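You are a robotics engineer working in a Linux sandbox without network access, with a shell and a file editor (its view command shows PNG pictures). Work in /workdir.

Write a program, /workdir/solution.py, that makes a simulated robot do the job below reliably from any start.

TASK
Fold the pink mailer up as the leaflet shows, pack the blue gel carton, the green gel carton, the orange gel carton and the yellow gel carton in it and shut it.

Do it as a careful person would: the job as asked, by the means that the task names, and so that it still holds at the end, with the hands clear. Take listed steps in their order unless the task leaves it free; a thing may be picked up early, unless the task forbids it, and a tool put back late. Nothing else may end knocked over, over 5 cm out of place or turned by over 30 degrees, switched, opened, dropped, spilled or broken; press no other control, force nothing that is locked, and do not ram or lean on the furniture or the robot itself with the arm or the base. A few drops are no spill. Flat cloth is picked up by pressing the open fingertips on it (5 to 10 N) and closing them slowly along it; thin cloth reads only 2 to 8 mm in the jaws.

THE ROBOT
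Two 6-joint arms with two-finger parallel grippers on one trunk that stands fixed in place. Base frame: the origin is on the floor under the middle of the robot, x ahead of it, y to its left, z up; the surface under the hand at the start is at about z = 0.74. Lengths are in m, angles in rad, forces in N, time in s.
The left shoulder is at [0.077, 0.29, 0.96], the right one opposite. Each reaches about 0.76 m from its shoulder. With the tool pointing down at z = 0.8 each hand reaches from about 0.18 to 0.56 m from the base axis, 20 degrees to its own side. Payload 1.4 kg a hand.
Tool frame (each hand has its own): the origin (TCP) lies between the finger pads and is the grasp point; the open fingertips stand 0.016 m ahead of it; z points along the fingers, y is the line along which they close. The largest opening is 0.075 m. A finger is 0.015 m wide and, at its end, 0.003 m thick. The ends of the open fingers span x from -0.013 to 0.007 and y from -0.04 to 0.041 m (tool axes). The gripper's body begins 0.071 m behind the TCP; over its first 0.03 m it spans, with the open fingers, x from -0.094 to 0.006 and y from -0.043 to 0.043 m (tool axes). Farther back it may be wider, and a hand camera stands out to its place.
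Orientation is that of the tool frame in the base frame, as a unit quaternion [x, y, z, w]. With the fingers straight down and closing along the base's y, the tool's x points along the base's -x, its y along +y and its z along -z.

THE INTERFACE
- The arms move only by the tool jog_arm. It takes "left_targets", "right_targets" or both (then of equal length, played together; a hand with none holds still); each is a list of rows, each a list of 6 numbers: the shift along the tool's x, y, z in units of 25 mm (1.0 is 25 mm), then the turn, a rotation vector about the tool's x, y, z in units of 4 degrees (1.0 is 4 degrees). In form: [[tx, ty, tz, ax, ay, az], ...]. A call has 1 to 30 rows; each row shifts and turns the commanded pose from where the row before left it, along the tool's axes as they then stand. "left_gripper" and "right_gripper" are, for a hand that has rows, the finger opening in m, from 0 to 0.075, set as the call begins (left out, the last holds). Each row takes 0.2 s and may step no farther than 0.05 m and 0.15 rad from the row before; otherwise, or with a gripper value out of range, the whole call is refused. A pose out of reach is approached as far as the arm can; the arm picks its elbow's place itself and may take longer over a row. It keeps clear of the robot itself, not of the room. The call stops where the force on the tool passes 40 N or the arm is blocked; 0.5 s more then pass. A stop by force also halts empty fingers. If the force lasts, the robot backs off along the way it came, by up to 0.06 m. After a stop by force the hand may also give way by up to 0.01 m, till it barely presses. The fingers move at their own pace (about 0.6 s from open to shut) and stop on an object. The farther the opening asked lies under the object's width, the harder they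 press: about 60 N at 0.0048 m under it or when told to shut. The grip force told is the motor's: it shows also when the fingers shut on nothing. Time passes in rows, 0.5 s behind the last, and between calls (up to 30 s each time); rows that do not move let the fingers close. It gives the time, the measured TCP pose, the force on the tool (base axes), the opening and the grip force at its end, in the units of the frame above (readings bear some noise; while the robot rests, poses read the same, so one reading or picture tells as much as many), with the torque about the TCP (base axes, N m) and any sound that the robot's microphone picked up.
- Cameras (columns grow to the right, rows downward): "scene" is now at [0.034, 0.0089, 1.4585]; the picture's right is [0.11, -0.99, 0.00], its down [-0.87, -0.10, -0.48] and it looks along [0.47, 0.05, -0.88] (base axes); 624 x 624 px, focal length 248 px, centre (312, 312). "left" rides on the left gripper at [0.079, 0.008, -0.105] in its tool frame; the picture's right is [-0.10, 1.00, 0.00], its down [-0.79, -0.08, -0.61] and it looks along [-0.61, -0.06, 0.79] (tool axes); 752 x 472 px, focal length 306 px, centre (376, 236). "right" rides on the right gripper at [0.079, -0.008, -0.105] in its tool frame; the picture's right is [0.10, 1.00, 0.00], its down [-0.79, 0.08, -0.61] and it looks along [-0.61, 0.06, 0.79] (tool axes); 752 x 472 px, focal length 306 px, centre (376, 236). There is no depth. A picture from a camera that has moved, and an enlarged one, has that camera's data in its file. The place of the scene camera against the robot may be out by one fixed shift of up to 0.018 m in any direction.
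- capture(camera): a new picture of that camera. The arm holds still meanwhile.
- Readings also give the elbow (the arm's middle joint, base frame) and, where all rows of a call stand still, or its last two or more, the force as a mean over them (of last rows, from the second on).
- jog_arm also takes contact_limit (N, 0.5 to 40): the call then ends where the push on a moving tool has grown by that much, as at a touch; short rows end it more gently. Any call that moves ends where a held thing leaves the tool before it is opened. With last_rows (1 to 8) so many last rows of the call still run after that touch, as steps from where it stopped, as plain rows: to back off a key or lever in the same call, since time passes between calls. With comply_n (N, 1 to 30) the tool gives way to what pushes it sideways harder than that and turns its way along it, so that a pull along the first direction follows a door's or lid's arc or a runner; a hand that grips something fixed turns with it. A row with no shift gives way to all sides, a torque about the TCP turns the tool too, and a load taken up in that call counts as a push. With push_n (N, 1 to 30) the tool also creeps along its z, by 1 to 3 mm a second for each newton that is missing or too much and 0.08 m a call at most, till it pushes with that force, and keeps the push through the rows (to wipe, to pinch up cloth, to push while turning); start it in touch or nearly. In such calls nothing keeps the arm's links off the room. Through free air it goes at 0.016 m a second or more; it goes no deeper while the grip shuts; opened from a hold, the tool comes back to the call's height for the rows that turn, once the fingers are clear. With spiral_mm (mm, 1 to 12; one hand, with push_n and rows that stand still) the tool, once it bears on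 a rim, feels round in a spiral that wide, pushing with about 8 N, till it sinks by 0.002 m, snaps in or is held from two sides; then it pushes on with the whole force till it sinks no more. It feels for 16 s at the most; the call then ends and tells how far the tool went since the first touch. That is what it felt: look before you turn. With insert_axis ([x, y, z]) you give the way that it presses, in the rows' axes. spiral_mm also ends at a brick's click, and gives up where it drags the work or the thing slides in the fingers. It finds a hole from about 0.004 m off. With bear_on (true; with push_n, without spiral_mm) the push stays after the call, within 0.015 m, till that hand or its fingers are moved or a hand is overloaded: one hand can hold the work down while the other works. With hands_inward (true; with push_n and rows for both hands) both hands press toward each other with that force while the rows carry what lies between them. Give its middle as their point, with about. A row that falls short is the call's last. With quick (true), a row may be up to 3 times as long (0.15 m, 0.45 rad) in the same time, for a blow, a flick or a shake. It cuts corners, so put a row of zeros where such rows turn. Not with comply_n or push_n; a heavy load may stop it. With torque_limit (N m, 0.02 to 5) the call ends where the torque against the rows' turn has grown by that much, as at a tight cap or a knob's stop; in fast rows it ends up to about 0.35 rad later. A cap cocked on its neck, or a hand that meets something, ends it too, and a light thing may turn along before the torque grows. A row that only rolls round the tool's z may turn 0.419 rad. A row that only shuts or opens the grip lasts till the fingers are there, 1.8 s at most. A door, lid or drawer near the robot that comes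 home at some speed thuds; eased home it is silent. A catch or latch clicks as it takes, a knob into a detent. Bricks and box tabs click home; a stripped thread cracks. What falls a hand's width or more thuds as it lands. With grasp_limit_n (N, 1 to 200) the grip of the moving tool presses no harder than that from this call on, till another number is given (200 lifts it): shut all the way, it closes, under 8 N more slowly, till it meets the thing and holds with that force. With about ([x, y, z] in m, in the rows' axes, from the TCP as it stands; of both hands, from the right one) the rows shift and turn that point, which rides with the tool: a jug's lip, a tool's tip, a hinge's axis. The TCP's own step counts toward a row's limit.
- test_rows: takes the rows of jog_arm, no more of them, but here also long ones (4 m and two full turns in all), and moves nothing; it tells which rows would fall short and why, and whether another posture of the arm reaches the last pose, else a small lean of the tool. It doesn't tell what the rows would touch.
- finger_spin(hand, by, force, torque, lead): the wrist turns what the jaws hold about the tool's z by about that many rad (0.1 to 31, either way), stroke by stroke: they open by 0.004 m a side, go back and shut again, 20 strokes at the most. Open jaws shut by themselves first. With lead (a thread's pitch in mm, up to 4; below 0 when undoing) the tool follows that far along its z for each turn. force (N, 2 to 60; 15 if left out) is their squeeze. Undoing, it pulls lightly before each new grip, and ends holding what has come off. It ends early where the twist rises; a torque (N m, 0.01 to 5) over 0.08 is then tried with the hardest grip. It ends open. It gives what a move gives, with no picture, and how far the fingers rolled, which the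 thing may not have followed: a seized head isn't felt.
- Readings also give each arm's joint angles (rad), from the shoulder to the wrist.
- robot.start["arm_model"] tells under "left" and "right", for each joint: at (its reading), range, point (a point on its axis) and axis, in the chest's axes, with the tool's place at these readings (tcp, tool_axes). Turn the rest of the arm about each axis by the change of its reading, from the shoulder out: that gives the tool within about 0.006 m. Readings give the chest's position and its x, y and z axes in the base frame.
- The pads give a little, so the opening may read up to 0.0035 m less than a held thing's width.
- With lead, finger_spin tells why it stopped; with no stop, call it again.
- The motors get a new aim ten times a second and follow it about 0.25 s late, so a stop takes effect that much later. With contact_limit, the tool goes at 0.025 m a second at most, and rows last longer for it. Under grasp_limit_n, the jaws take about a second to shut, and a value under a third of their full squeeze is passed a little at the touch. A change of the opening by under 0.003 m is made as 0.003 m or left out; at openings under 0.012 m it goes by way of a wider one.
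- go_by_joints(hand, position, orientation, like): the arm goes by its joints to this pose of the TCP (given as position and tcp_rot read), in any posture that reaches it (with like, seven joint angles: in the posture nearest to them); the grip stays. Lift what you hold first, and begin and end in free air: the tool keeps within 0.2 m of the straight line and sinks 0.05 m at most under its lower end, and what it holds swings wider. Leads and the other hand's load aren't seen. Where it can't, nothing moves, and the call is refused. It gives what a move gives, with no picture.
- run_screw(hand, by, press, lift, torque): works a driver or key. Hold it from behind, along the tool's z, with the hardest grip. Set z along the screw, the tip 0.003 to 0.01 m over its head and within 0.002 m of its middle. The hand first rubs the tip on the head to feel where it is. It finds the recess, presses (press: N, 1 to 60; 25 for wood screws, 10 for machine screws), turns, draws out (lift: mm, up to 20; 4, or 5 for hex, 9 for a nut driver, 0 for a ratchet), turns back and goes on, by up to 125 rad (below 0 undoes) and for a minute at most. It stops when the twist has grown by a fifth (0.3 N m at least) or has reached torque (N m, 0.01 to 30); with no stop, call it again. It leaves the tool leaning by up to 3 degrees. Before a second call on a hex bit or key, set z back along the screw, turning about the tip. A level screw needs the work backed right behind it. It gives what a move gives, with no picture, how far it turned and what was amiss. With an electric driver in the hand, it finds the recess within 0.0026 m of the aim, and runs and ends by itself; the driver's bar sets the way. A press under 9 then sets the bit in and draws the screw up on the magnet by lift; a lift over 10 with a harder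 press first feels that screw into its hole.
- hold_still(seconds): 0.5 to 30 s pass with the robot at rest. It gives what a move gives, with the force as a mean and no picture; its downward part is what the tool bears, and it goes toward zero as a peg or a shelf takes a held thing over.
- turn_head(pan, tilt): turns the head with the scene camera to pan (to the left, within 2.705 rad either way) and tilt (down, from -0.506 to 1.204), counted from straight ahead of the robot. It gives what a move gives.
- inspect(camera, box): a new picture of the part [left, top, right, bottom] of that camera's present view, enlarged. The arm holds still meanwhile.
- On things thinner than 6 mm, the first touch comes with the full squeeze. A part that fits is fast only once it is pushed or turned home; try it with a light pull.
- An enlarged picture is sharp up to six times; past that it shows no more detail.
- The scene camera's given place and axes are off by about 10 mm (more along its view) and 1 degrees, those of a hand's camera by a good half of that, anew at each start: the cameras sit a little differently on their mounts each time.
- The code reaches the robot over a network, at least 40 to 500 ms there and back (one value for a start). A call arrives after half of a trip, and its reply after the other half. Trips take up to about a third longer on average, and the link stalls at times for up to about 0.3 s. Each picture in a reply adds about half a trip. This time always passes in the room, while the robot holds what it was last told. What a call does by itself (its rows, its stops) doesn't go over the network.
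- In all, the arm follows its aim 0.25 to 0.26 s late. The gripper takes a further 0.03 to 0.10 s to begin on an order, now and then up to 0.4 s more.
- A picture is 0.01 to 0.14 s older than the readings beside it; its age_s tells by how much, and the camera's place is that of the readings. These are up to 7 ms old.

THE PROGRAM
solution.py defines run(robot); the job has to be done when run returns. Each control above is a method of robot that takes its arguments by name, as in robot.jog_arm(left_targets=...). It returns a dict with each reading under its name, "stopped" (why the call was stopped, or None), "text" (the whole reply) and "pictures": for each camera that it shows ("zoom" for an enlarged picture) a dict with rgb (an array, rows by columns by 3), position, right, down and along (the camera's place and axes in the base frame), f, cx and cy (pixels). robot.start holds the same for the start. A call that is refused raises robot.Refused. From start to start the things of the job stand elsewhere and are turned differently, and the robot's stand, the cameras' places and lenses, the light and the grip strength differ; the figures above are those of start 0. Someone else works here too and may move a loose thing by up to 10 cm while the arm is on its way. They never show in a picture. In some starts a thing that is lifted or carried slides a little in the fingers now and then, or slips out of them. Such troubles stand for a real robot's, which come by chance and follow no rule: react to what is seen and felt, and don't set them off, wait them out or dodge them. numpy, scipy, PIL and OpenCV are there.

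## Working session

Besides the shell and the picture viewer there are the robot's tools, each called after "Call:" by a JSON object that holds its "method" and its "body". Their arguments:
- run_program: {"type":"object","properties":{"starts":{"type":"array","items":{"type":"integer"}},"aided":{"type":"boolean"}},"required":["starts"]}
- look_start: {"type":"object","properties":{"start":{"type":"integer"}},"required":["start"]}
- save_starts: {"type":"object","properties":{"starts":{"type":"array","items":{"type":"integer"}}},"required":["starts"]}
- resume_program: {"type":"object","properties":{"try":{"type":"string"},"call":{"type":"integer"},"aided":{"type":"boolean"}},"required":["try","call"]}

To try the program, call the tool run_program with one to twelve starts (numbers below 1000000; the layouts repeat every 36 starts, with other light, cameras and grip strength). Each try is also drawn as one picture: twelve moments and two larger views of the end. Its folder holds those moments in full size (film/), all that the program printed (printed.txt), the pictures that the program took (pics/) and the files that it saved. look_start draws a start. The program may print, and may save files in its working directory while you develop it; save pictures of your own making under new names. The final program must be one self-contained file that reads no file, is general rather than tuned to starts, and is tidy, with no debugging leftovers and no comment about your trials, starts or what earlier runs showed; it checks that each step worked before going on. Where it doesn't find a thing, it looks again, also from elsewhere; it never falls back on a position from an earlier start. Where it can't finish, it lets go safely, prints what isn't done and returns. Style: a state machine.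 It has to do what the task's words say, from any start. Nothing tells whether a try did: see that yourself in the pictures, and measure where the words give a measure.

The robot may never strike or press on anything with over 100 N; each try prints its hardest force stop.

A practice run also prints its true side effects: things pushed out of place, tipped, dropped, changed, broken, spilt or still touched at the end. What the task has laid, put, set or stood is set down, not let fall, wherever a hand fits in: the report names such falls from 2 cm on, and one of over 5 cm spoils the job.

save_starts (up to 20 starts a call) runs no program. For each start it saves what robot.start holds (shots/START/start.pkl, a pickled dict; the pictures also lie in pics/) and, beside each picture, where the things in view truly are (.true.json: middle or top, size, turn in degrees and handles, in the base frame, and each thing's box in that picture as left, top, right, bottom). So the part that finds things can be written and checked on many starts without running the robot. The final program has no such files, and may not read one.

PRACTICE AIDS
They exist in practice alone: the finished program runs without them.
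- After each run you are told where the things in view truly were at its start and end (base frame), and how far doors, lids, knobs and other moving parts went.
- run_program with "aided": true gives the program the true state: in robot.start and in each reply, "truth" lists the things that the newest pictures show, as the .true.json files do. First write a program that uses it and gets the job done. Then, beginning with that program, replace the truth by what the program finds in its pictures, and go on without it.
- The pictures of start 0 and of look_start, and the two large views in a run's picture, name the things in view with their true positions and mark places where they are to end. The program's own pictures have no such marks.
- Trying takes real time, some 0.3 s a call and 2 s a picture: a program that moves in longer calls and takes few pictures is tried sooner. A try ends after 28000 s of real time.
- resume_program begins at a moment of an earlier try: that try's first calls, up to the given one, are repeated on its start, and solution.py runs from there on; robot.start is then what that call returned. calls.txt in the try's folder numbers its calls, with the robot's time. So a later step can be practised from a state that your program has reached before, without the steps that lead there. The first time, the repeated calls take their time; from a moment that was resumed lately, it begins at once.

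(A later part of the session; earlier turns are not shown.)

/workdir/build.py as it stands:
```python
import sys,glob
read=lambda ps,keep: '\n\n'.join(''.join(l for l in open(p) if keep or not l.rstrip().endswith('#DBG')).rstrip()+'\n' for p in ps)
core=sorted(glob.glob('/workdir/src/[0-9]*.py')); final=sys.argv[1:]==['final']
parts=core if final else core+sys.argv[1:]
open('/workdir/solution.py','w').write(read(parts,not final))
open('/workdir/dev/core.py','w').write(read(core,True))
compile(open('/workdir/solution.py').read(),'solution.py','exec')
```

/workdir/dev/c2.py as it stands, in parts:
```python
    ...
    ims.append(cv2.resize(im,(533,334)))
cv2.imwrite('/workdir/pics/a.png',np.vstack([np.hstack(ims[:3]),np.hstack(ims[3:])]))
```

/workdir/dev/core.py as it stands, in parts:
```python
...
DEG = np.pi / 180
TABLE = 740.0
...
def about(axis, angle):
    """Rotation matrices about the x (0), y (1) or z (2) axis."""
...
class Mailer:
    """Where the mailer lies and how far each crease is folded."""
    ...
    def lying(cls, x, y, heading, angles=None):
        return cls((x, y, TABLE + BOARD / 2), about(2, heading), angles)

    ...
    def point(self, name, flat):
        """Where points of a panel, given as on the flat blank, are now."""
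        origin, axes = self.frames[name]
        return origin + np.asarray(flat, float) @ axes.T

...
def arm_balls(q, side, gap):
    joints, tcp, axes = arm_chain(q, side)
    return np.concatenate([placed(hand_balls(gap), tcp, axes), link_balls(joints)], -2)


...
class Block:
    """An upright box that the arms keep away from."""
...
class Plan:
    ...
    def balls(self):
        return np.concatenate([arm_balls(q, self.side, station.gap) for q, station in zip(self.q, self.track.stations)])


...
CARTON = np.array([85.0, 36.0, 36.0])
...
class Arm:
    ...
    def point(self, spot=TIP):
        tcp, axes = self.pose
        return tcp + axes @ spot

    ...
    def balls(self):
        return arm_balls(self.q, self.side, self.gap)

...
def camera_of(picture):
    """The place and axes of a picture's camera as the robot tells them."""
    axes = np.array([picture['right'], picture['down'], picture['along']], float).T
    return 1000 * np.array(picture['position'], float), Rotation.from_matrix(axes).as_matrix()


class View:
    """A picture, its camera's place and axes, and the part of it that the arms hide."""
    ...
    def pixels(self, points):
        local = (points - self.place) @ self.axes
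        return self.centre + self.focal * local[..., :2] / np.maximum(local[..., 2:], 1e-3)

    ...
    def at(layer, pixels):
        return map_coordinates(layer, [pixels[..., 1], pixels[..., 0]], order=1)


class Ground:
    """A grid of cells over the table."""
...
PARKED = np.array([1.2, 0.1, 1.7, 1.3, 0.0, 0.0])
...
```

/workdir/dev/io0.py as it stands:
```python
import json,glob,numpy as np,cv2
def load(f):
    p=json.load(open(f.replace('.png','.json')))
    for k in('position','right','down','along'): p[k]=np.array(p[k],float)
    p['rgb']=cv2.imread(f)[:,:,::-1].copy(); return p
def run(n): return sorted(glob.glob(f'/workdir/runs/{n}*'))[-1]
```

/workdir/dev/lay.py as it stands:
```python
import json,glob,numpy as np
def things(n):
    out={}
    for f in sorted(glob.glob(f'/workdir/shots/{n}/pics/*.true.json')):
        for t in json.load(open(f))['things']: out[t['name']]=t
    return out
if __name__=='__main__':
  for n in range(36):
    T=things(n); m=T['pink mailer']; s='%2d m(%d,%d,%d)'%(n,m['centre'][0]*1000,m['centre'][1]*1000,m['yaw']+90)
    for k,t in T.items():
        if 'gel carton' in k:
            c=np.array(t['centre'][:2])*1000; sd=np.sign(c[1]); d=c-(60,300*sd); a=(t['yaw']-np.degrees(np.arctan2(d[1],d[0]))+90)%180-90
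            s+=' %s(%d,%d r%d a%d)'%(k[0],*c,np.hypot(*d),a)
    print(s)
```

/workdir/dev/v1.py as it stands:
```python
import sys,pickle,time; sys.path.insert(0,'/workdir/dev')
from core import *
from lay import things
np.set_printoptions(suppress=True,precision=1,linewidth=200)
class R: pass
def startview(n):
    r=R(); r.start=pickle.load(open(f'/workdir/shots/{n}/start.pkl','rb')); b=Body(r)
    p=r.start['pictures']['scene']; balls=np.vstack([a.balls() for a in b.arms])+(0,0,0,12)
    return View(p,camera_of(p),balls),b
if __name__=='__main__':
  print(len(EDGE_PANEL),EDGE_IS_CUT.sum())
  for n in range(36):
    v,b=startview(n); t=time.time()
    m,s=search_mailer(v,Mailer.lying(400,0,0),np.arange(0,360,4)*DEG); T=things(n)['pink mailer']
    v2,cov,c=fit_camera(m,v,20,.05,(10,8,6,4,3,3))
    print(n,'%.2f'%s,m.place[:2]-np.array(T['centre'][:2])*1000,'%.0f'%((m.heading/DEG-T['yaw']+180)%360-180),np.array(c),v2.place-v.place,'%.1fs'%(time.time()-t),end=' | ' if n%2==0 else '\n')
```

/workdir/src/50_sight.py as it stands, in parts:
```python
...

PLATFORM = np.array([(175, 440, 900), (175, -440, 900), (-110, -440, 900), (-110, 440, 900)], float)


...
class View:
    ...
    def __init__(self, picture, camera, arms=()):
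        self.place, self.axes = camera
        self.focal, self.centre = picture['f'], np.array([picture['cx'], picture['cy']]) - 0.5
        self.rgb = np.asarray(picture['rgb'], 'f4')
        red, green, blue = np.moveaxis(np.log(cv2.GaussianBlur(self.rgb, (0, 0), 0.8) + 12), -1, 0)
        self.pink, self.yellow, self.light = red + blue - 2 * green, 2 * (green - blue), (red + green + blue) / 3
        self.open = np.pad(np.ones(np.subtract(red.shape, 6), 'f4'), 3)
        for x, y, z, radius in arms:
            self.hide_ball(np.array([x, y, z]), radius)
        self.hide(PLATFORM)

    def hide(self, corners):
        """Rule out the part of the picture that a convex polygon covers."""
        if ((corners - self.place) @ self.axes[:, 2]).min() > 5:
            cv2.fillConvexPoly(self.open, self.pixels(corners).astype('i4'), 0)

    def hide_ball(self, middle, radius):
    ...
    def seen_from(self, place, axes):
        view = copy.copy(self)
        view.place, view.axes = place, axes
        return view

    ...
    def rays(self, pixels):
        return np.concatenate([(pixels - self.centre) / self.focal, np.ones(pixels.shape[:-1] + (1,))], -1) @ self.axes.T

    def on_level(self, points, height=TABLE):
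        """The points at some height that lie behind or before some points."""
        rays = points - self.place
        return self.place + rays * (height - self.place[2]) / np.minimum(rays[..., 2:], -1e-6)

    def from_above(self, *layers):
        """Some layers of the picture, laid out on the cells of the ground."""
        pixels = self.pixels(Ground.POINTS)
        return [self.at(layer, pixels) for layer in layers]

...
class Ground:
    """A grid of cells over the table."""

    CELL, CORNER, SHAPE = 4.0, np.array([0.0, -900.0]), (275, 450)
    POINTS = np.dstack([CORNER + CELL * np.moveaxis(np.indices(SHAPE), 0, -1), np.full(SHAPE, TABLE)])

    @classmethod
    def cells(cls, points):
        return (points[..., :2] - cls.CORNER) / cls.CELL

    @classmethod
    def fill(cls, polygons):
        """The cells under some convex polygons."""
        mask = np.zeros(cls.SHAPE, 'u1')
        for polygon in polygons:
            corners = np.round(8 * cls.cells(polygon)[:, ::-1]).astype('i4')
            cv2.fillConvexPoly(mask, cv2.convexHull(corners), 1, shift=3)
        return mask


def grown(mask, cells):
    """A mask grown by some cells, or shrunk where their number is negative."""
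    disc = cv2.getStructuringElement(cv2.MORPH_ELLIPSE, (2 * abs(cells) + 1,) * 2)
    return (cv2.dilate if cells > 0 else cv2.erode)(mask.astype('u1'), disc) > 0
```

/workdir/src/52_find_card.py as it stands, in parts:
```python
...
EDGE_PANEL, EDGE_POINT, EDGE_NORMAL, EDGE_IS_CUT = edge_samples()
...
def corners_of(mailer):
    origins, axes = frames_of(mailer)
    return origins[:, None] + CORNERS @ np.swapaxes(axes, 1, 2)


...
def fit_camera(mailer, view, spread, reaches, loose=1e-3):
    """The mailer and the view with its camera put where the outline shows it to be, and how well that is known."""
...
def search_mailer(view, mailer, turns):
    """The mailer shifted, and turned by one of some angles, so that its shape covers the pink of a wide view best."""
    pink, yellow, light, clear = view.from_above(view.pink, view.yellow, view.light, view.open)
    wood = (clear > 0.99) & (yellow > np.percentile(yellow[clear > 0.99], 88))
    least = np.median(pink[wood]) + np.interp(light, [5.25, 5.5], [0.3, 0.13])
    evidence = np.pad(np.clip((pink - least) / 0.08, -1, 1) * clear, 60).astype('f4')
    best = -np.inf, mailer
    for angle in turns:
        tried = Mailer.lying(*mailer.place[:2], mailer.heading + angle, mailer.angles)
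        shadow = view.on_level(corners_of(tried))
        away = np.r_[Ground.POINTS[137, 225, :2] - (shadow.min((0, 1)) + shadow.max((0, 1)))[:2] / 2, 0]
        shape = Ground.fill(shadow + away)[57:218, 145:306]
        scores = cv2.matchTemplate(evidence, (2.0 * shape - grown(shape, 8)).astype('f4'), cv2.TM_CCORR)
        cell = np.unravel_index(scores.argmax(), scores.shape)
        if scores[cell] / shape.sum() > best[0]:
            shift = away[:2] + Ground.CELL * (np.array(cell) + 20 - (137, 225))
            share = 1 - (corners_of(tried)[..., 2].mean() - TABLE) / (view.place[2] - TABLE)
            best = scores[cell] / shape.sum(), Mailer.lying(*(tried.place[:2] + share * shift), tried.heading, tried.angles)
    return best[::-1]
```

```bash
cd /workdir && cat > dev/top36.py <<'E'
from v1 import *
ims=[]
for n in range(36):
    v,b=startview(n); px=v.pixels(Ground.POINTS)
    im=np.dstack([v.at(v.rgb[:,:,k],px) for k in(2,1,0)])[25:235,95:400][::-1,::-1].astype('u1').copy()
    cv2.putText(im,str(n),(3,20),0,.7,(255,255,255),2); ims.append(im)
cv2.imwrite('/workdir/pics/a.png',np.vstack([np.hstack(ims[i:i+6]) for i in range(0,36,6)]))
E
cd dev && python3 top36.py
```

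```text
(no output)
```

View /workdir/pics/a.png

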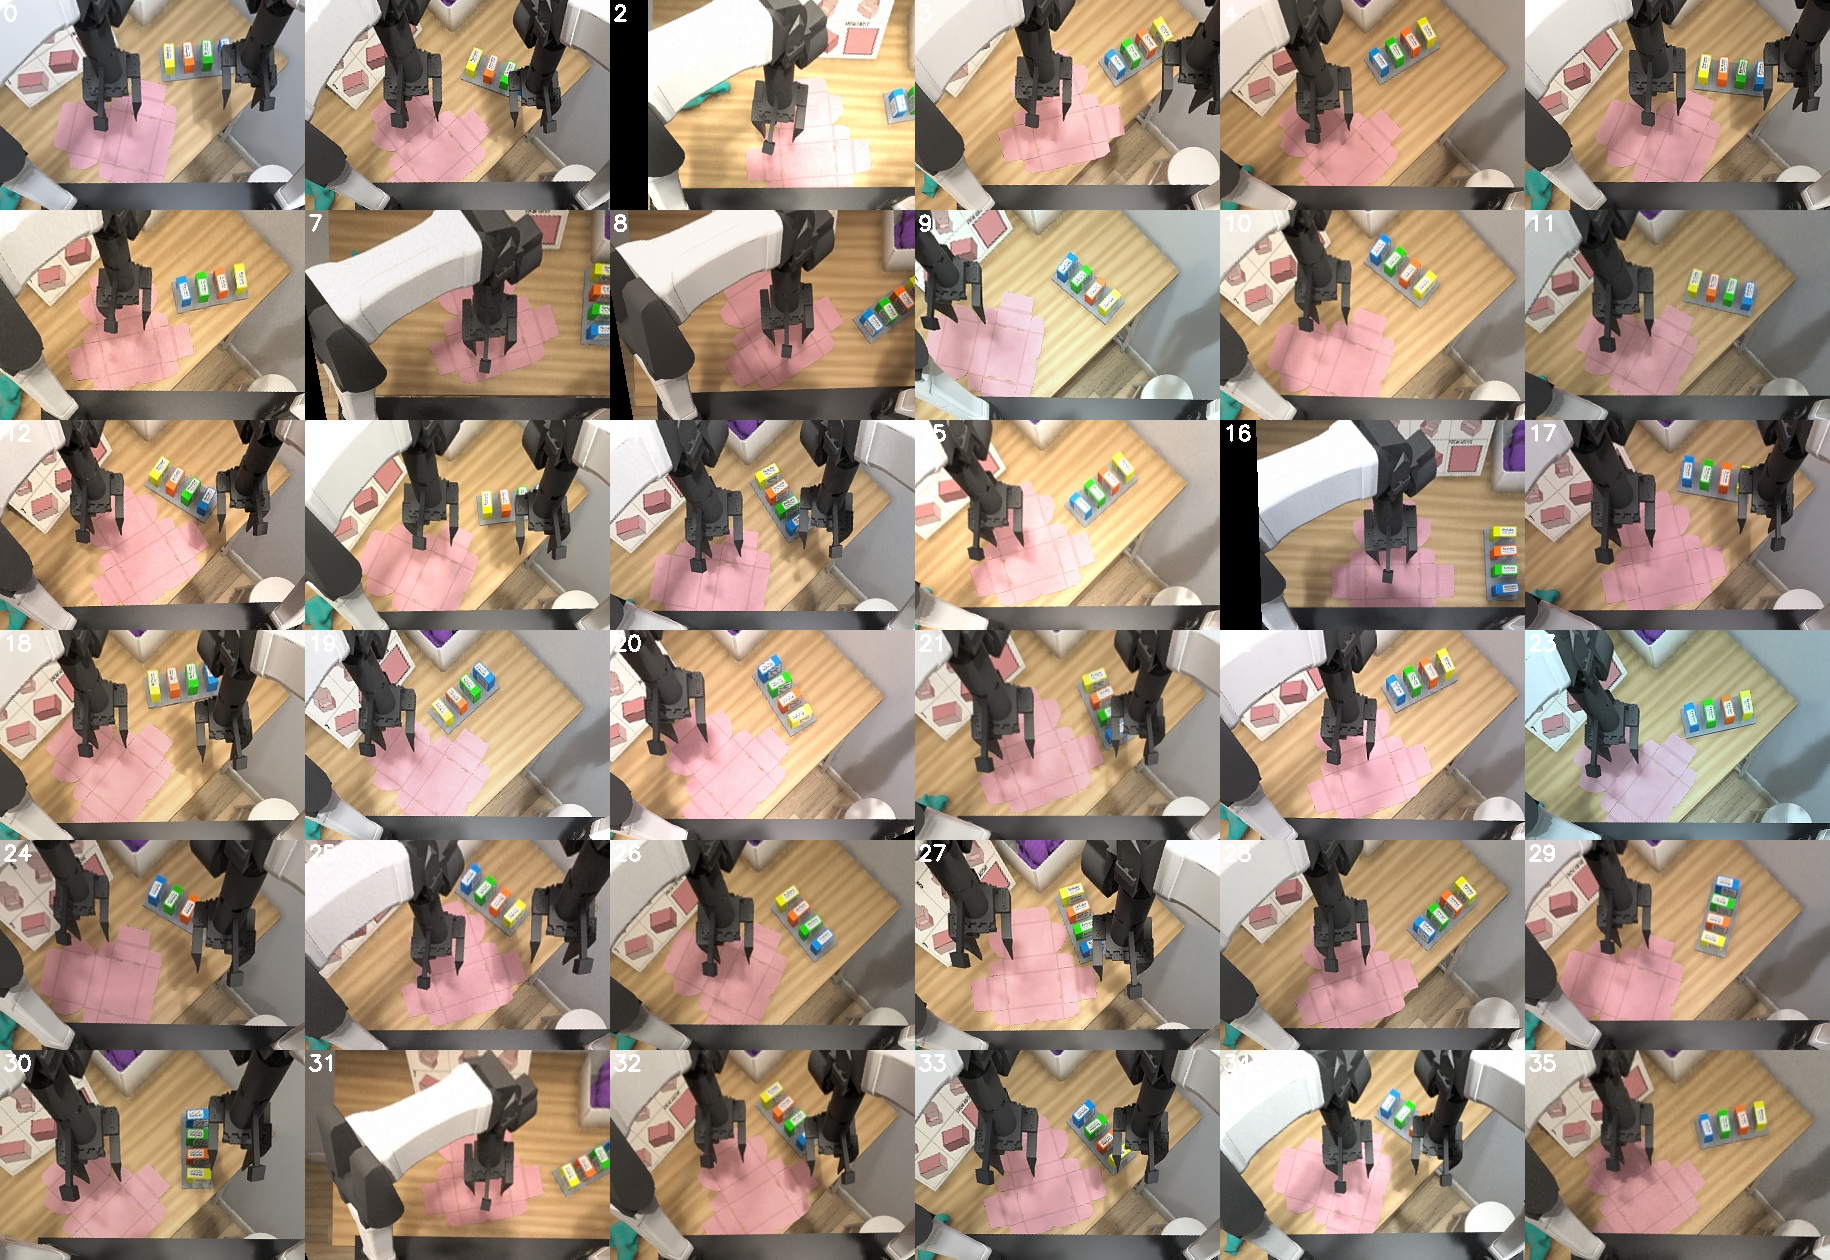

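```bash
cd /workdir && ls runs/055_start2/pics && cat > dev/g0.py <<'E'
from v1 import *
from io0 import load
import glob
NS=(7,2,9,15,23,10,20,27,14,29)
def pics(n): return [load(f) for f in sorted(glob.glob(f'/workdir/runs/055_start{n}/pics/*.png')) if not '000_' in f]
if __name__=='__main__':
  a=[];b=[]
  for n in NS:
    P=pics(n); print(n,[(p['rgb'].shape,round(p['f'])) for p in P])
    v=View(P[0],camera_of(P[0])); px=v.pixels(Ground.POINTS)
    a.append(np.dstack([v.at(v.rgb[:,:,k],px) for k in(2,1,0)])[25:265,45:405][::-1,::-1].astype('u1'))
    b.append(cv2.resize(P[2]['rgb'][:,:,::-1],(360,360),interpolation=cv2.INTER_AREA))
  cv2.imwrite('/workdir/pics/a.png',np.vstack([np.hstack(x[i:i+5]) for x in(a,b) for i in(0,5)]))
E
cd dev && python3 g0.py
```

```text
000_left.json
000_left.png
000_right.json
000_right.png
000_scene.json
000_scene.png
009_scene.json
009_scene.png
010_zoom.json
010_zoom.png
011_zoom.json
011_zoom.png
013_left.json
013_left.png
7 [((624, 624, 3), 255), ((624, 624, 3), 870), ((624, 624, 3), 1531), ((472, 752, 3), 306)]
2 [((624, 624, 3), 299), ((624, 624, 3), 798), ((624, 624, 3), 1542), ((472, 752, 3), 306)]
9 [((624, 624, 3), 270), ((624, 624, 3), 843), ((624, 624, 3), 1622), ((472, 752, 3), 306)]
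15 [((624, 624, 3), 254), ((624, 624, 3), 826), ((624, 624, 3), 1525), ((472, 752, 3), 306)]
23 [((624, 624, 3), 275), ((624, 624, 3), 821), ((624, 624, 3), 1604), ((472, 752, 3), 306)]
10 [((624, 624, 3), 290), ((624, 624, 3), 797), ((624, 624, 3), 1740), ((472, 752, 3), 306)]
20 [((624, 624, 3), 286), ((624, 624, 3), 854), ((624, 624, 3), 1716), ((472, 752, 3), 306)]
27 [((624, 624, 3), 314), ((624, 624, 3), 806), ((624, 624, 3), 1884), ((472, 752, 3), 306)]
14 [((624, 624, 3), 282), ((624, 624, 3), 747), ((624, 624, 3), 1695), ((472, 752, 3), 306)]
29 [((624, 624, 3), 283), ((624, 624, 3), 822), ((624, 624, 3), 1699), ((472, 752, 3), 306)]
```

View /workdir/pics/a.png

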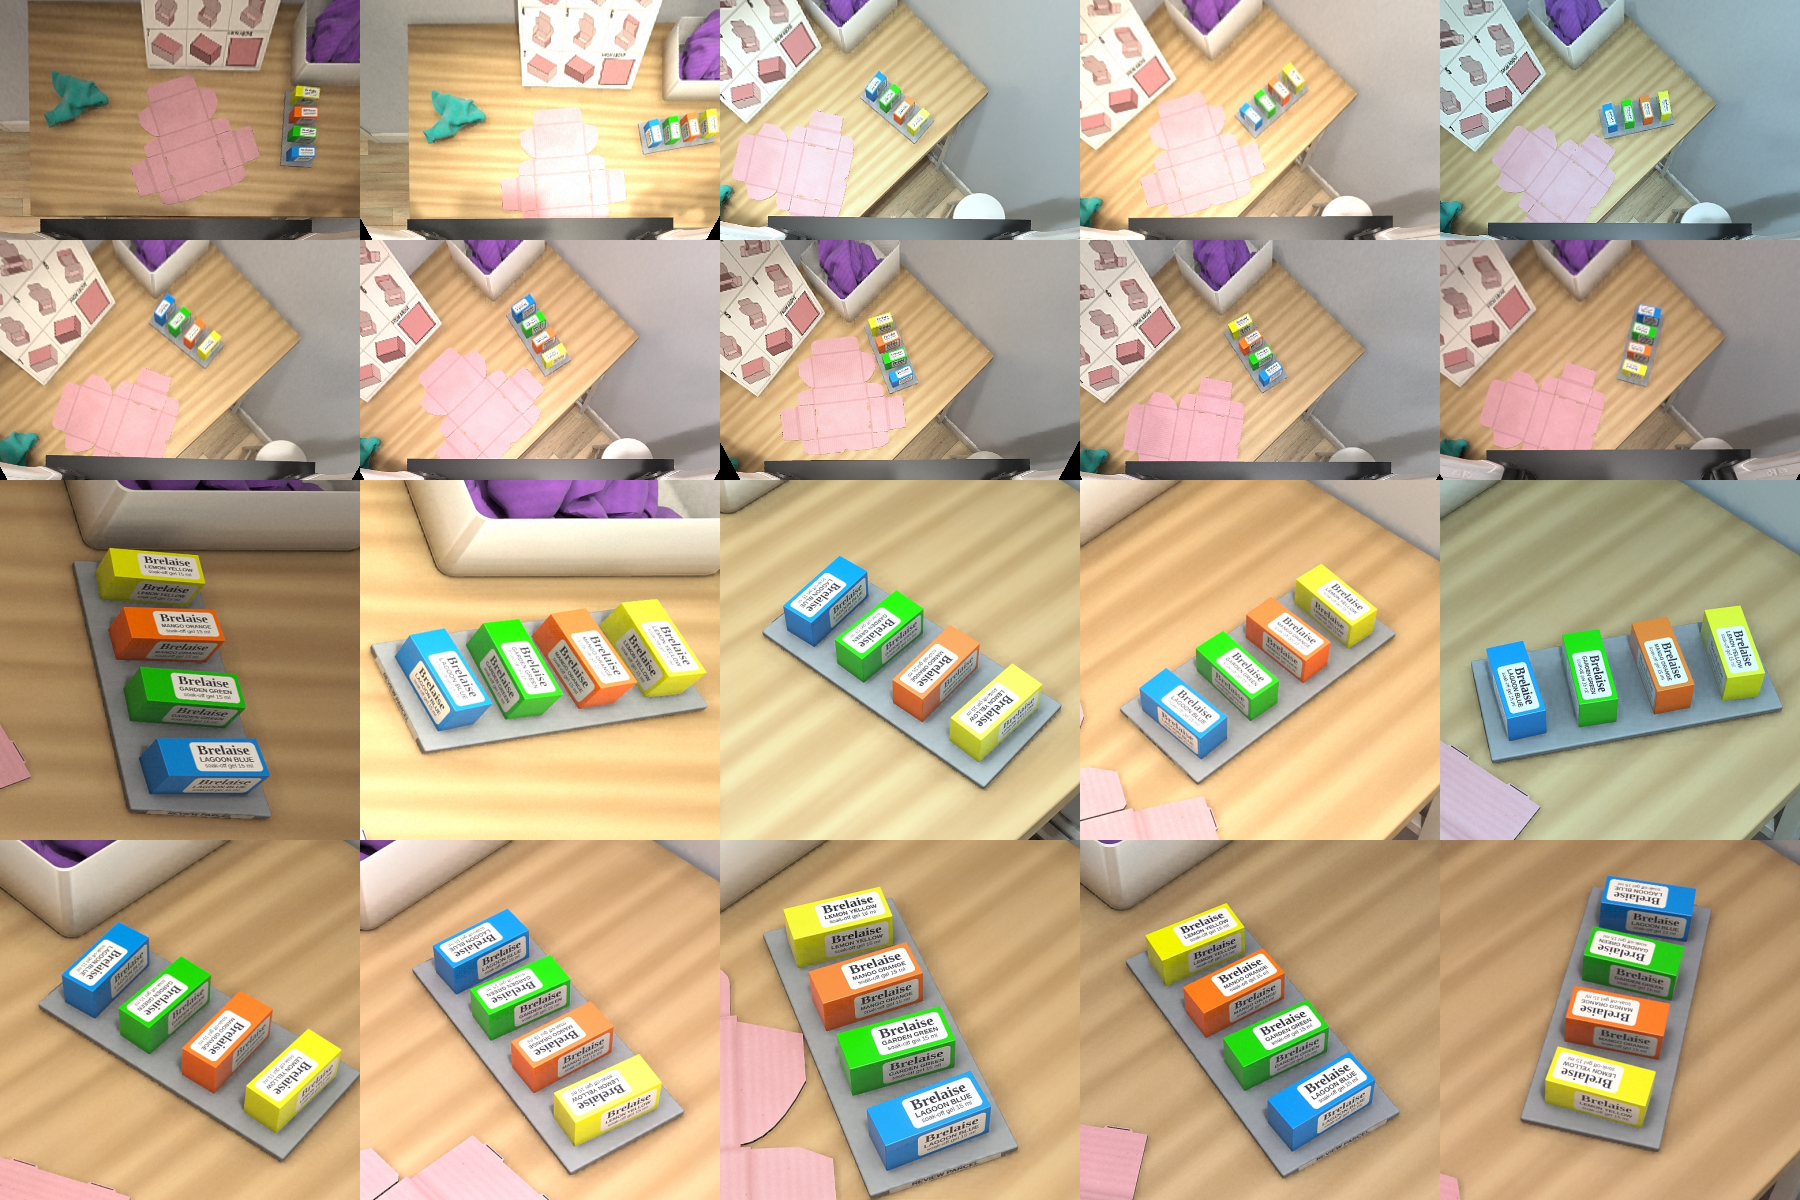

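```bash
cd /workdir/dev && cat > g1.py <<'E'
from g0 import *
ims=[]
for n in NS:
    P=pics(n); im=np.full((360,360,3),255,'u1')
    for p,st in((P[0],1),(P[2],2)):
        rgb=cv2.GaussianBlur(p['rgb'].astype('f4'),(0,0),.8)[::st,::st].reshape(-1,3); l=np.log(rgb+12)
        a,b=l[:,0]-l[:,1],l[:,2]-l[:,1]
        im[np.clip(160-b*100,0,359).astype(int),np.clip(200+a*100,0,359).astype(int)]=rgb[:,::-1]
    for k in range(-4,5):
        im[::4,np.clip(200+k*50,0,359)]=0; im[np.clip(160+k*50,0,359),::4]=0
    im[160]=0; im[:,200]=0
    ims.append(im)
cv2.imwrite('/workdir/pics/a.png',np.vstack([np.hstack(ims[i:i+5]) for i in(0,5)]))
E
python3 g1.py
```

```text
(no output)
```

View /workdir/pics/a.png

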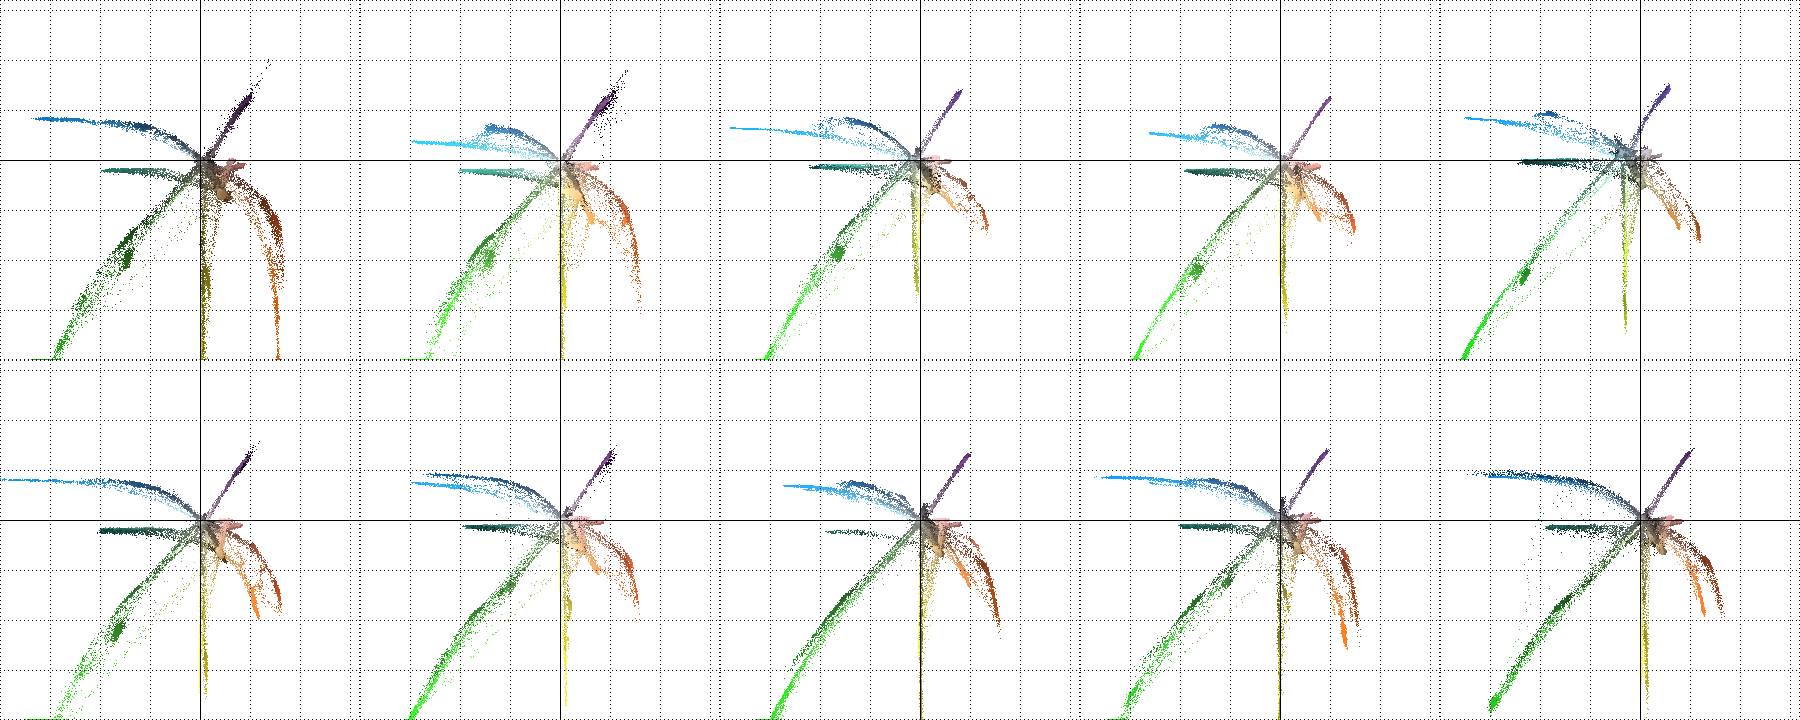

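```bash
cd /workdir
python3 - <<'E'
import re
p='src/50_sight.py'; s=open(p).read()
s=s.replace('''PLATFORM = np.array([(175, 440, 900), (175, -440, 900), (-110, -440, 900), (-110, 440, 900)], float)
''','''PLATFORM = np.array([(x, y, z) for x in (-110, 30, 175) for y in range(-440, 441, 20) for z in (TABLE + 60, 900)], float)
''')
s=s.replace('''        red, green, blue = np.moveaxis(np.log(cv2.GaussianBlur(self.rgb, (0, 0), 0.8) + 12), -1, 0)
        self.pink, self.yellow, self.light = red + blue - 2 * green, 2 * (green - blue), (red + green + blue) / 3
''','''        red, green, blue = np.moveaxis(np.log(cv2.GaussianBlur(self.rgb, (0, 0), 0.8) + 12), -1, 0)
        self.red, self.blue, self.light = red - green, blue - green, (red + green + blue) / 3
        self.pink = self.red + self.blue
''')
s=s.replace('''        """Rule out the part of the picture that a convex polygon covers."""
        if ((corners - self.place) @ self.axes[:, 2]).min() > 5:
            cv2.fillConvexPoly(self.open, self.pixels(corners).astype('i4'), 0)
''','''        """Rule out the part of the picture that a convex body covers."""
        corners = corners[(corners - self.place) @ self.axes[:, 2] > 8]
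        if len(corners) > 2:
            cv2.fillConvexPoly(self.open, cv2.convexHull(self.pixels(corners).astype('i4')), 0)
''')
open(p,'w').write(s)
p='src/52_find_card.py'; s=open(p).read()
s=s.replace('''    pink, yellow, light, clear = view.from_above(view.pink, view.yellow, view.light, view.open)
    wood = (clear > 0.99) & (yellow > np.percentile(yellow[clear > 0.99], 88))
''','''    pink, blue, light, clear = view.from_above(view.pink, view.blue, view.light, view.open)
    wood = (clear > 0.99) & (blue < np.percentile(blue[clear > 0.99], 12))
''')
open(p,'w').write(s)
E
cat > src/54_find_things.py <<'E'
# ---------------------------------------------------------------- finding the cartons and mapping the table

COLOURS = ['blue', 'green', 'orange', 'yellow']
CUBE = np.array([(x, y, z) for x in (-1, 1) for y in (-1, 1) for z in (-1, 1)], float)
COMPASS = np.c_[np.cos(np.arange(40) * np.pi / 20), np.sin(np.arange(40) * np.pi / 20)]
TRAY = np.array([290.0, 130.0, 8.0])


def box_corners(block):
    return block.middle + (CUBE * block.half) @ block.axes.T


def wood_colour(views, mailer):
    """The red and the blue of the table round the flat mailer, as one camera shows them."""
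    ring, samples = mailer.point('base', (EDGE_POINT + 20 * EDGE_NORMAL)[EDGE_IS_CUT]), []
    for view in views:
        pixels = view.pixels(ring)
        pixels = pixels[(view.at(view.open, pixels) > 0.99) & (view.at(view.light, pixels) < 5.45)]
        samples.append([view.at(view.red, pixels), view.at(view.blue, pixels)])
    return np.median(np.hstack(samples + [[[0.2] * 9, [-0.33] * 9]]), axis=1)


def colour_mask(view, wood, colour):
    red, blue = view.red - wood[0], view.blue - wood[1]
    return (view.open > 0) & {'blue': (red < -0.5) & (blue > 0.4),
                              'green': (red < -0.55) & (blue < -0.1),
                              'orange': (red > 0.12) & (blue < -0.1) & (red - blue > 0.34),
                              'yellow': (red > -0.42) & (red < -0.03) & (blue < -0.32)}[colour]


def colour_patch(view, wood, colour):
    """The pixels of a colour that lie together as those of one carton do, or None."""
    mask = colour_mask(view, wood, colour)
    pixels = np.argwhere(mask)[:, ::-1].astype(float)
    places = view.on_level(view.place + view.rays(pixels), TABLE + 30)
    scale = np.linalg.norm(places - view.place, axis=1) / view.focal
    solid = grown(mask, -1)[mask] * (scale < 1500 / view.focal) * scale ** 2
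    if solid.sum() < 40:
        return None
    tries = places[solid > 0][::1 + np.count_nonzero(solid) // 60]
    middle = max(tries, key=lambda place: solid @ (np.linalg.norm(places - place, axis=1) < 50))
    parts = cv2.connectedComponents(grown(mask, 1).astype('u1'))[1][mask]
    near = np.linalg.norm(places - middle, axis=1) < 95
    return pixels[near & (np.bincount(parts, near * scale ** 2)[parts] > 15)]


def find_carton(view, wood, colour, level):
    """A carton that lies on some level, fitted to the hull of its colour, and how far (mm) the fit is off; or None."""
    pixels = colour_patch(view, wood, colour)
    if pixels is None or len(pixels) < 8:
        return None
    extents, height = (pixels @ COMPASS.T).max(0) + 0.3, level + CARTON[2] / 2
    middle = view.on_level(view.place + view.rays((pixels.min(0) + pixels.max(0)) / 2), height)
    scale = np.linalg.norm(middle - view.place) / view.focal

    def misses(x):
        corners = view.pixels(np.array([x[0], x[1], height]) + (CUBE * CARTON / 2) @ about(2, x[2] / 40).T)
        reach = corners @ COMPASS.T
        short = (reach.max(0) - extents) * scale
        clear = view.at(view.open, corners)[reach.argmax(0)]
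        return np.where(short > 0, short * (0.1 + 0.6 * clear), short)

    best = min((least_squares(misses, [*middle[:2], 40 * heading], loss='cauchy', f_scale=1.5, xtol=1e-4)
                for heading in np.arange(4) * np.pi / 4), key=lambda fit: fit.cost)
    return Block((*best.x[:2], height), CARTON, best.x[2] / 40), np.percentile(abs(best.fun), 75)


def tray_under(cartons):
    """The board on which the row of cartons lies at first."""
    middles = np.array([carton.middle[:2] for carton in cartons])
    along = np.linalg.svd(middles - middles.mean(0))[2][0]
    return Block((*middles.mean(0), TABLE + TRAY[2] / 2), TRAY, np.arctan2(along[1], along[0]))


class Surroundings:
    """How far the table goes and what stands on it, from a wide view.

    Whatever hides the table is taken to be as high as the view allows.
    """

    TOPS, LAYER = [15.0, 40.0, 70.0, 110.0, 160.0, 220.0, 300.0], 6.0

    def __init__(self, view, wood, mailer, blocks):
        red, blue, light, clear = view.from_above(view.red, view.blue, view.light, view.open)
        card = grown(Ground.fill(view.on_level(corners_of(mailer))), 3)
        known = card | grown(Ground.fill([view.on_level(box_corners(block)) for block in blocks]), 3)
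        alike = (abs(red - wood[0]) < 0.14) & (abs(blue - wood[1]) < 0.13) | (light > 5.35) & (blue < wood[1] + 0.3)
        steps = np.hypot(*np.gradient(cv2.GaussianBlur(light, (0, 0), 0.7)))
        bare = grown(grown(alike & (steps < 0.03) & (clear > 0.99) | card, -2), 2)
        parts = cv2.connectedComponents(bare.astype('u1'), connectivity=4)[1]
        bare = grown(parts == np.bincount(parts[card]).argmax(), 2)
        top = Ground.fill([Ground.POINTS[bare & ~card]]) > 0
        self.inside = self.spread(~top) - self.spread(top)
        heights = self.heights(view, ~grown(grown(bare | known | (clear < 0.99), 3), -3), top)
        levels = np.arange(70)[:, None, None] * self.LAYER
        self.field = np.full(levels.shape[:1] + Ground.SHAPE, 1e3, 'f2')
        for low, high in zip([0.0] + self.TOPS, self.TOPS):
            self.field = np.minimum(self.field, np.hypot(self.spread(heights > low), np.maximum(levels - high, 0)).astype('f2'))
        self.dbg = bare, top, heights  #DBG

    @staticmethod
    def spread(mask):
        """The distance of each cell from a mask."""
        return np.minimum(Ground.CELL * cv2.distanceTransform((~mask).astype('u1'), cv2.DIST_L2, 5), 1e3)

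    @staticmethod
    def heights(view, taken, top):
        """For each taken cell that lies on or behind the table, the height of the ray that ends where the free ones begin."""
        foot, drop = view.place * (1, 1, 0), view.place[2] - TABLE
        heights, behind, going = np.zeros(Ground.SHAPE), top.copy(), taken.copy()
        for share in np.linspace(0.99, 0.55, 45):
            behind |= Ground.at(top, foot + (Ground.POINTS - foot) * share)
            heights[going] = drop * (1 - share)
            going &= Ground.at(taken, foot + (Ground.POINTS - foot) / share)
        return heights * behind

    def room(self, balls):
        layer = np.clip((balls[..., 2] - TABLE) / self.LAYER, 0, len(self.field) - 1).astype(int)
        return self.field[(layer, *Ground.index(balls))] - balls[..., 3]

    def support(self, points):
        """How far some points lie inside the table's edge."""
        return Ground.at(self.inside, points)
E
python3 - <<'E'
p='/workdir/src/50_sight.py'; s=open(p).read()
s=s.replace('''    @classmethod
    def fill(''','''    @classmethod
    def index(cls, points):
        cells = np.clip(np.round(cls.cells(points)).astype(int), 0, np.subtract(cls.SHAPE, 1))
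        return cells[..., 0], cells[..., 1]

    @classmethod
    def at(cls, layer, points):
        return layer[cls.index(points)]

    @classmethod
    def fill(''')
open(p,'w').write(s)
E
python3 build.py && cat > dev/g2.py <<'E'
from g0 import *
PARK=np.vstack([arm_balls(PARKED*(s,1,1,1,1,1),s,75) for s in(1,-1)])+(0,0,0,10)
def world(n,verbose=False):
    T=things(n); t=T['pink mailer']
    if n in NS: P=pics(n); v=View(P[0],camera_of(P[0]),PARK); z=View(P[1],camera_of(P[1]),PARK); z2=View(P[2],camera_of(P[2]),PARK)
    else: z=z2=v=startview(n)[0]
    m=Mailer.lying(t['centre'][0]*1000,t['centre'][1]*1000,t['yaw']*DEG)
    _,z,_,c=fit_camera(m,z,(20,DEG),(30,20,12,8,5,3,3) if n in NS else (12,8,5,3,3)); v=v.seen_from(z.place,z.axes); z2=z2.seen_from(z.place,z.axes)
    wood=wood_colour([v],m); out=''; cs=[]
    for col in COLOURS:
        tt=T.get(col+' gel carton')
        if not tt: continue
        cs.append(Block(np.array(tt['centre'])*1000,CARTON,tt['yaw']*DEG))
        for vv in (v,z2) if verbose else ():
            r=find_carton(vv,wood,col,TABLE+8)
            out+=' none' if not r else ' (%.0f,%.0f,%.0f°;%.1f)'%(*(r[0].middle-cs[-1].middle)[:2],(r[0].heading/DEG-tt['yaw']+90)%180-90,r[1])
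    if verbose: print(n,wood.round(2).tolist(),out)
    tray=tray_under(cs); return v,m,cs,tray,Surroundings(v,wood,m,cs+[tray])
if __name__=='__main__':
  ims=[]
  for n in NS:
    v,m,cs,tray,S=world(n,True); px=v.pixels(Ground.POINTS); bare,top,h=S.dbg
    im=np.dstack([v.at(v.rgb[:,:,k],px) for k in(2,1,0)])
    im[h>0]=im[h>0]*.4+np.c_[0*h[h>0],255-h[h>0]*.8,h[h>0]*.8]*.6
    im[top^grown(top,-1)]=(255,0,0); im[bare^grown(bare,-1)]=(255,255,0); t=Ground.fill([box_corners(tray)])>0; im[t^grown(t,-1)]=(255,0,255)
    ims.append(im[25:265,45:405][::-1,::-1].clip(0,255).astype('u1'))
  cv2.imwrite('/workdir/pics/a.png',np.vstack([np.hstack(ims[i:i+5]) for i in(0,5)]))
E
cd dev && time python3 g2.py
```

```text
7 [0.21, -0.31]  (25,1,38°;31.2) (3,1,1°;1.0) (9,-2,8°;4.6) (3,1,1°;0.9) (9,-4,8°;5.5) (3,2,2°;1.0) (8,-0,5°;5.3) (3,3,1°;0.5)
2 [0.09, -0.33]  (-7,2,-9°;7.4) (-3,0,-1°;1.3) (-6,2,-8°;6.5) (-3,0,-1°;1.3) (-7,6,-15°;5.8) (-3,0,-1°;1.3) (-4,2,-9°;4.2) (-4,1,-1°;1.2)
9 [0.1, -0.27]  (-4,2,10°;6.6) (1,3,1°;1.0) (9,5,7°;3.8) (2,3,0°;0.8) (17,10,24°;37.0) (2,3,1°;1.2) (-68,30,35°;39.6) (3,3,1°;1.0)
15 [0.16, -0.32]  (6,0,-8°;6.3) (-1,-1,-1°;1.1) (-8,-2,-7°;6.6) (-3,-1,-1°;1.0) (-18,-0,-13°;13.4) (-1,-1,-4°;1.9) (10,-4,1°;8.0) (-4,-1,-1°;0.9)
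23 [0.02, -0.2]  (2,-0,-0°;3.6) (-1,0,-1°;0.8) (0,-0,-2°;2.2) (-1,1,-1°;0.7) (14,-2,-2°;7.3) (-0,1,-1°;1.0) (15,-4,-1°;7.1) (-1,1,-1°;0.6)
10 [0.2, -0.3]  (3,3,11°;4.4) (-1,3,1°;0.9) (4,5,5°;2.2) (-0,3,0°;0.7) (-3,1,9°;7.8) (2,2,1°;0.9) (4,3,3°;2.8) (1,3,1°;0.6)
20 [0.2, -0.28]  (4,-1,23°;6.2) (-2,-1,1°;1.0) (7,1,15°;3.0) (-1,0,-0°;0.8) (-6,3,20°;8.8) (-1,-0,1°;1.2) (4,1,20°;5.6) (-1,1,0°;0.9)
27 [0.18, -0.28]  (6,1,10°;2.8) (-1,0,-0°;0.6) (7,2,11°;3.4) (-1,1,-0°;0.6) (22,16,58°;28.7) (-1,0,1°;1.1) (10,3,19°;4.9) (-1,-0,-0°;0.7)
14 [0.18, -0.25]  (5,1,7°;4.1) (-1,-1,-1°;0.6) (7,1,9°;4.5) (-1,-0,-0°;0.5) (6,-5,1°;33.0) (0,-1,0°;0.6) (10,2,13°;3.2) (0,-0,-0°;0.5)
29 [0.21, -0.26]  (18,2,18°;14.9) (-1,3,-0°;1.3) (-4,3,42°;8.0) (-1,2,0°;0.7) (6,-5,52°;12.4) (0,2,0°;1.2) (13,1,13°;11.3) (0,2,-0°;0.9)
real	0m11.985s
user	0m13.788s
sys	0m0.665s
```

View /workdir/pics/a.png

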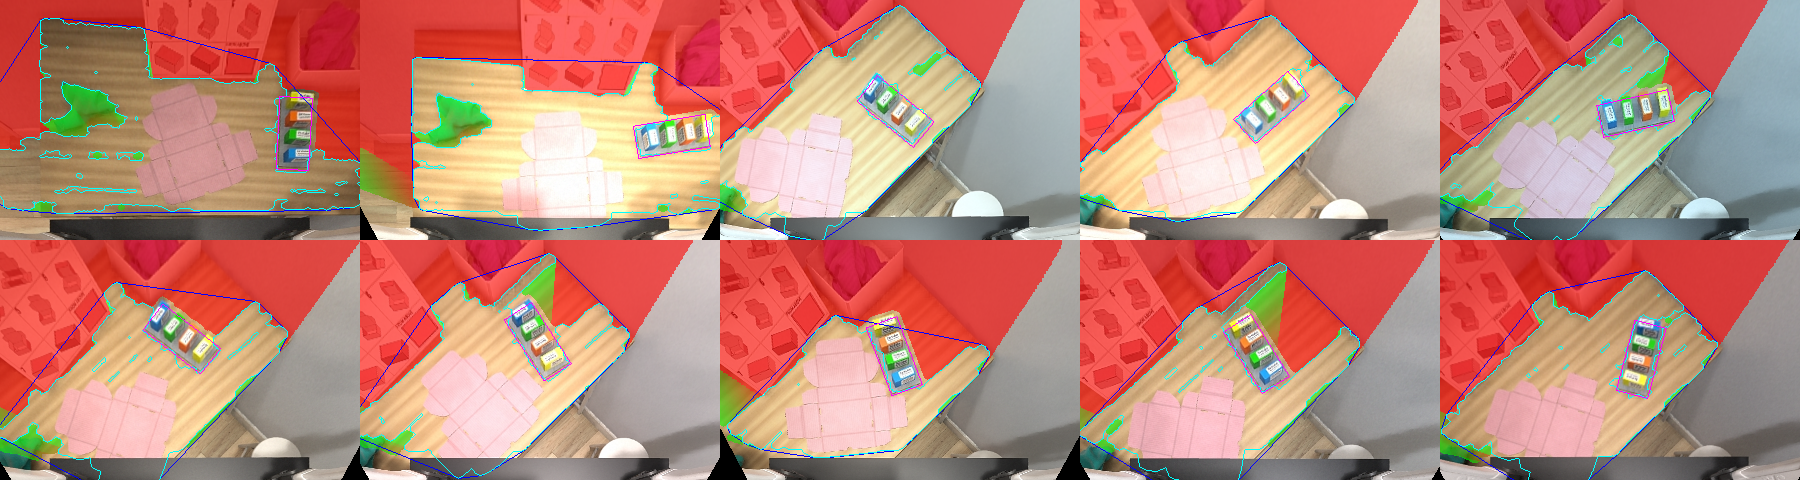

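```bash
cd /workdir && python3 - <<'E'
p='src/54_find_things.py'; s=open(p).read()
a=s.index("        alike = (abs(red"); b=s.index("        levels = np.arange(70)")
s=s[:a]+'''        alike = (abs(red - wood[0]) < 0.15) & (abs(blue - wood[1]) < 0.12)
        glaring = (light > 5.35) & (blue < wood[1] + 0.3)
        even = np.hypot(*np.gradient(cv2.GaussianBlur(light, (0, 0), 0.7))) < 0.036
        bare = grown(grown((alike | glaring) & even & (clear > 0.99) | card, -2), 2)
        parts = cv2.connectedComponents(bare.astype('u1'), connectivity=4)[1]
        bare = grown(parts == np.bincount(parts[card]).argmax(), 2)
        top = Ground.fill([Ground.POINTS[bare & ~grown(card, 2)]]) > 0
        self.inside = self.spread(~top) - self.spread(top)
        bare |= grown(grown(alike, -3), 4)
        heights = self.heights(view, ~grown(grown(bare | known | (clear < 0.99), 3), -3), self.inside > 30)
'''+s[b:]
open(p,'w').write(s)
E
python3 build.py && cd dev && sed -i 's/world(n,True); px/world(n); px/' g2.py && python3 g2.py
```

```text
(no output)
```

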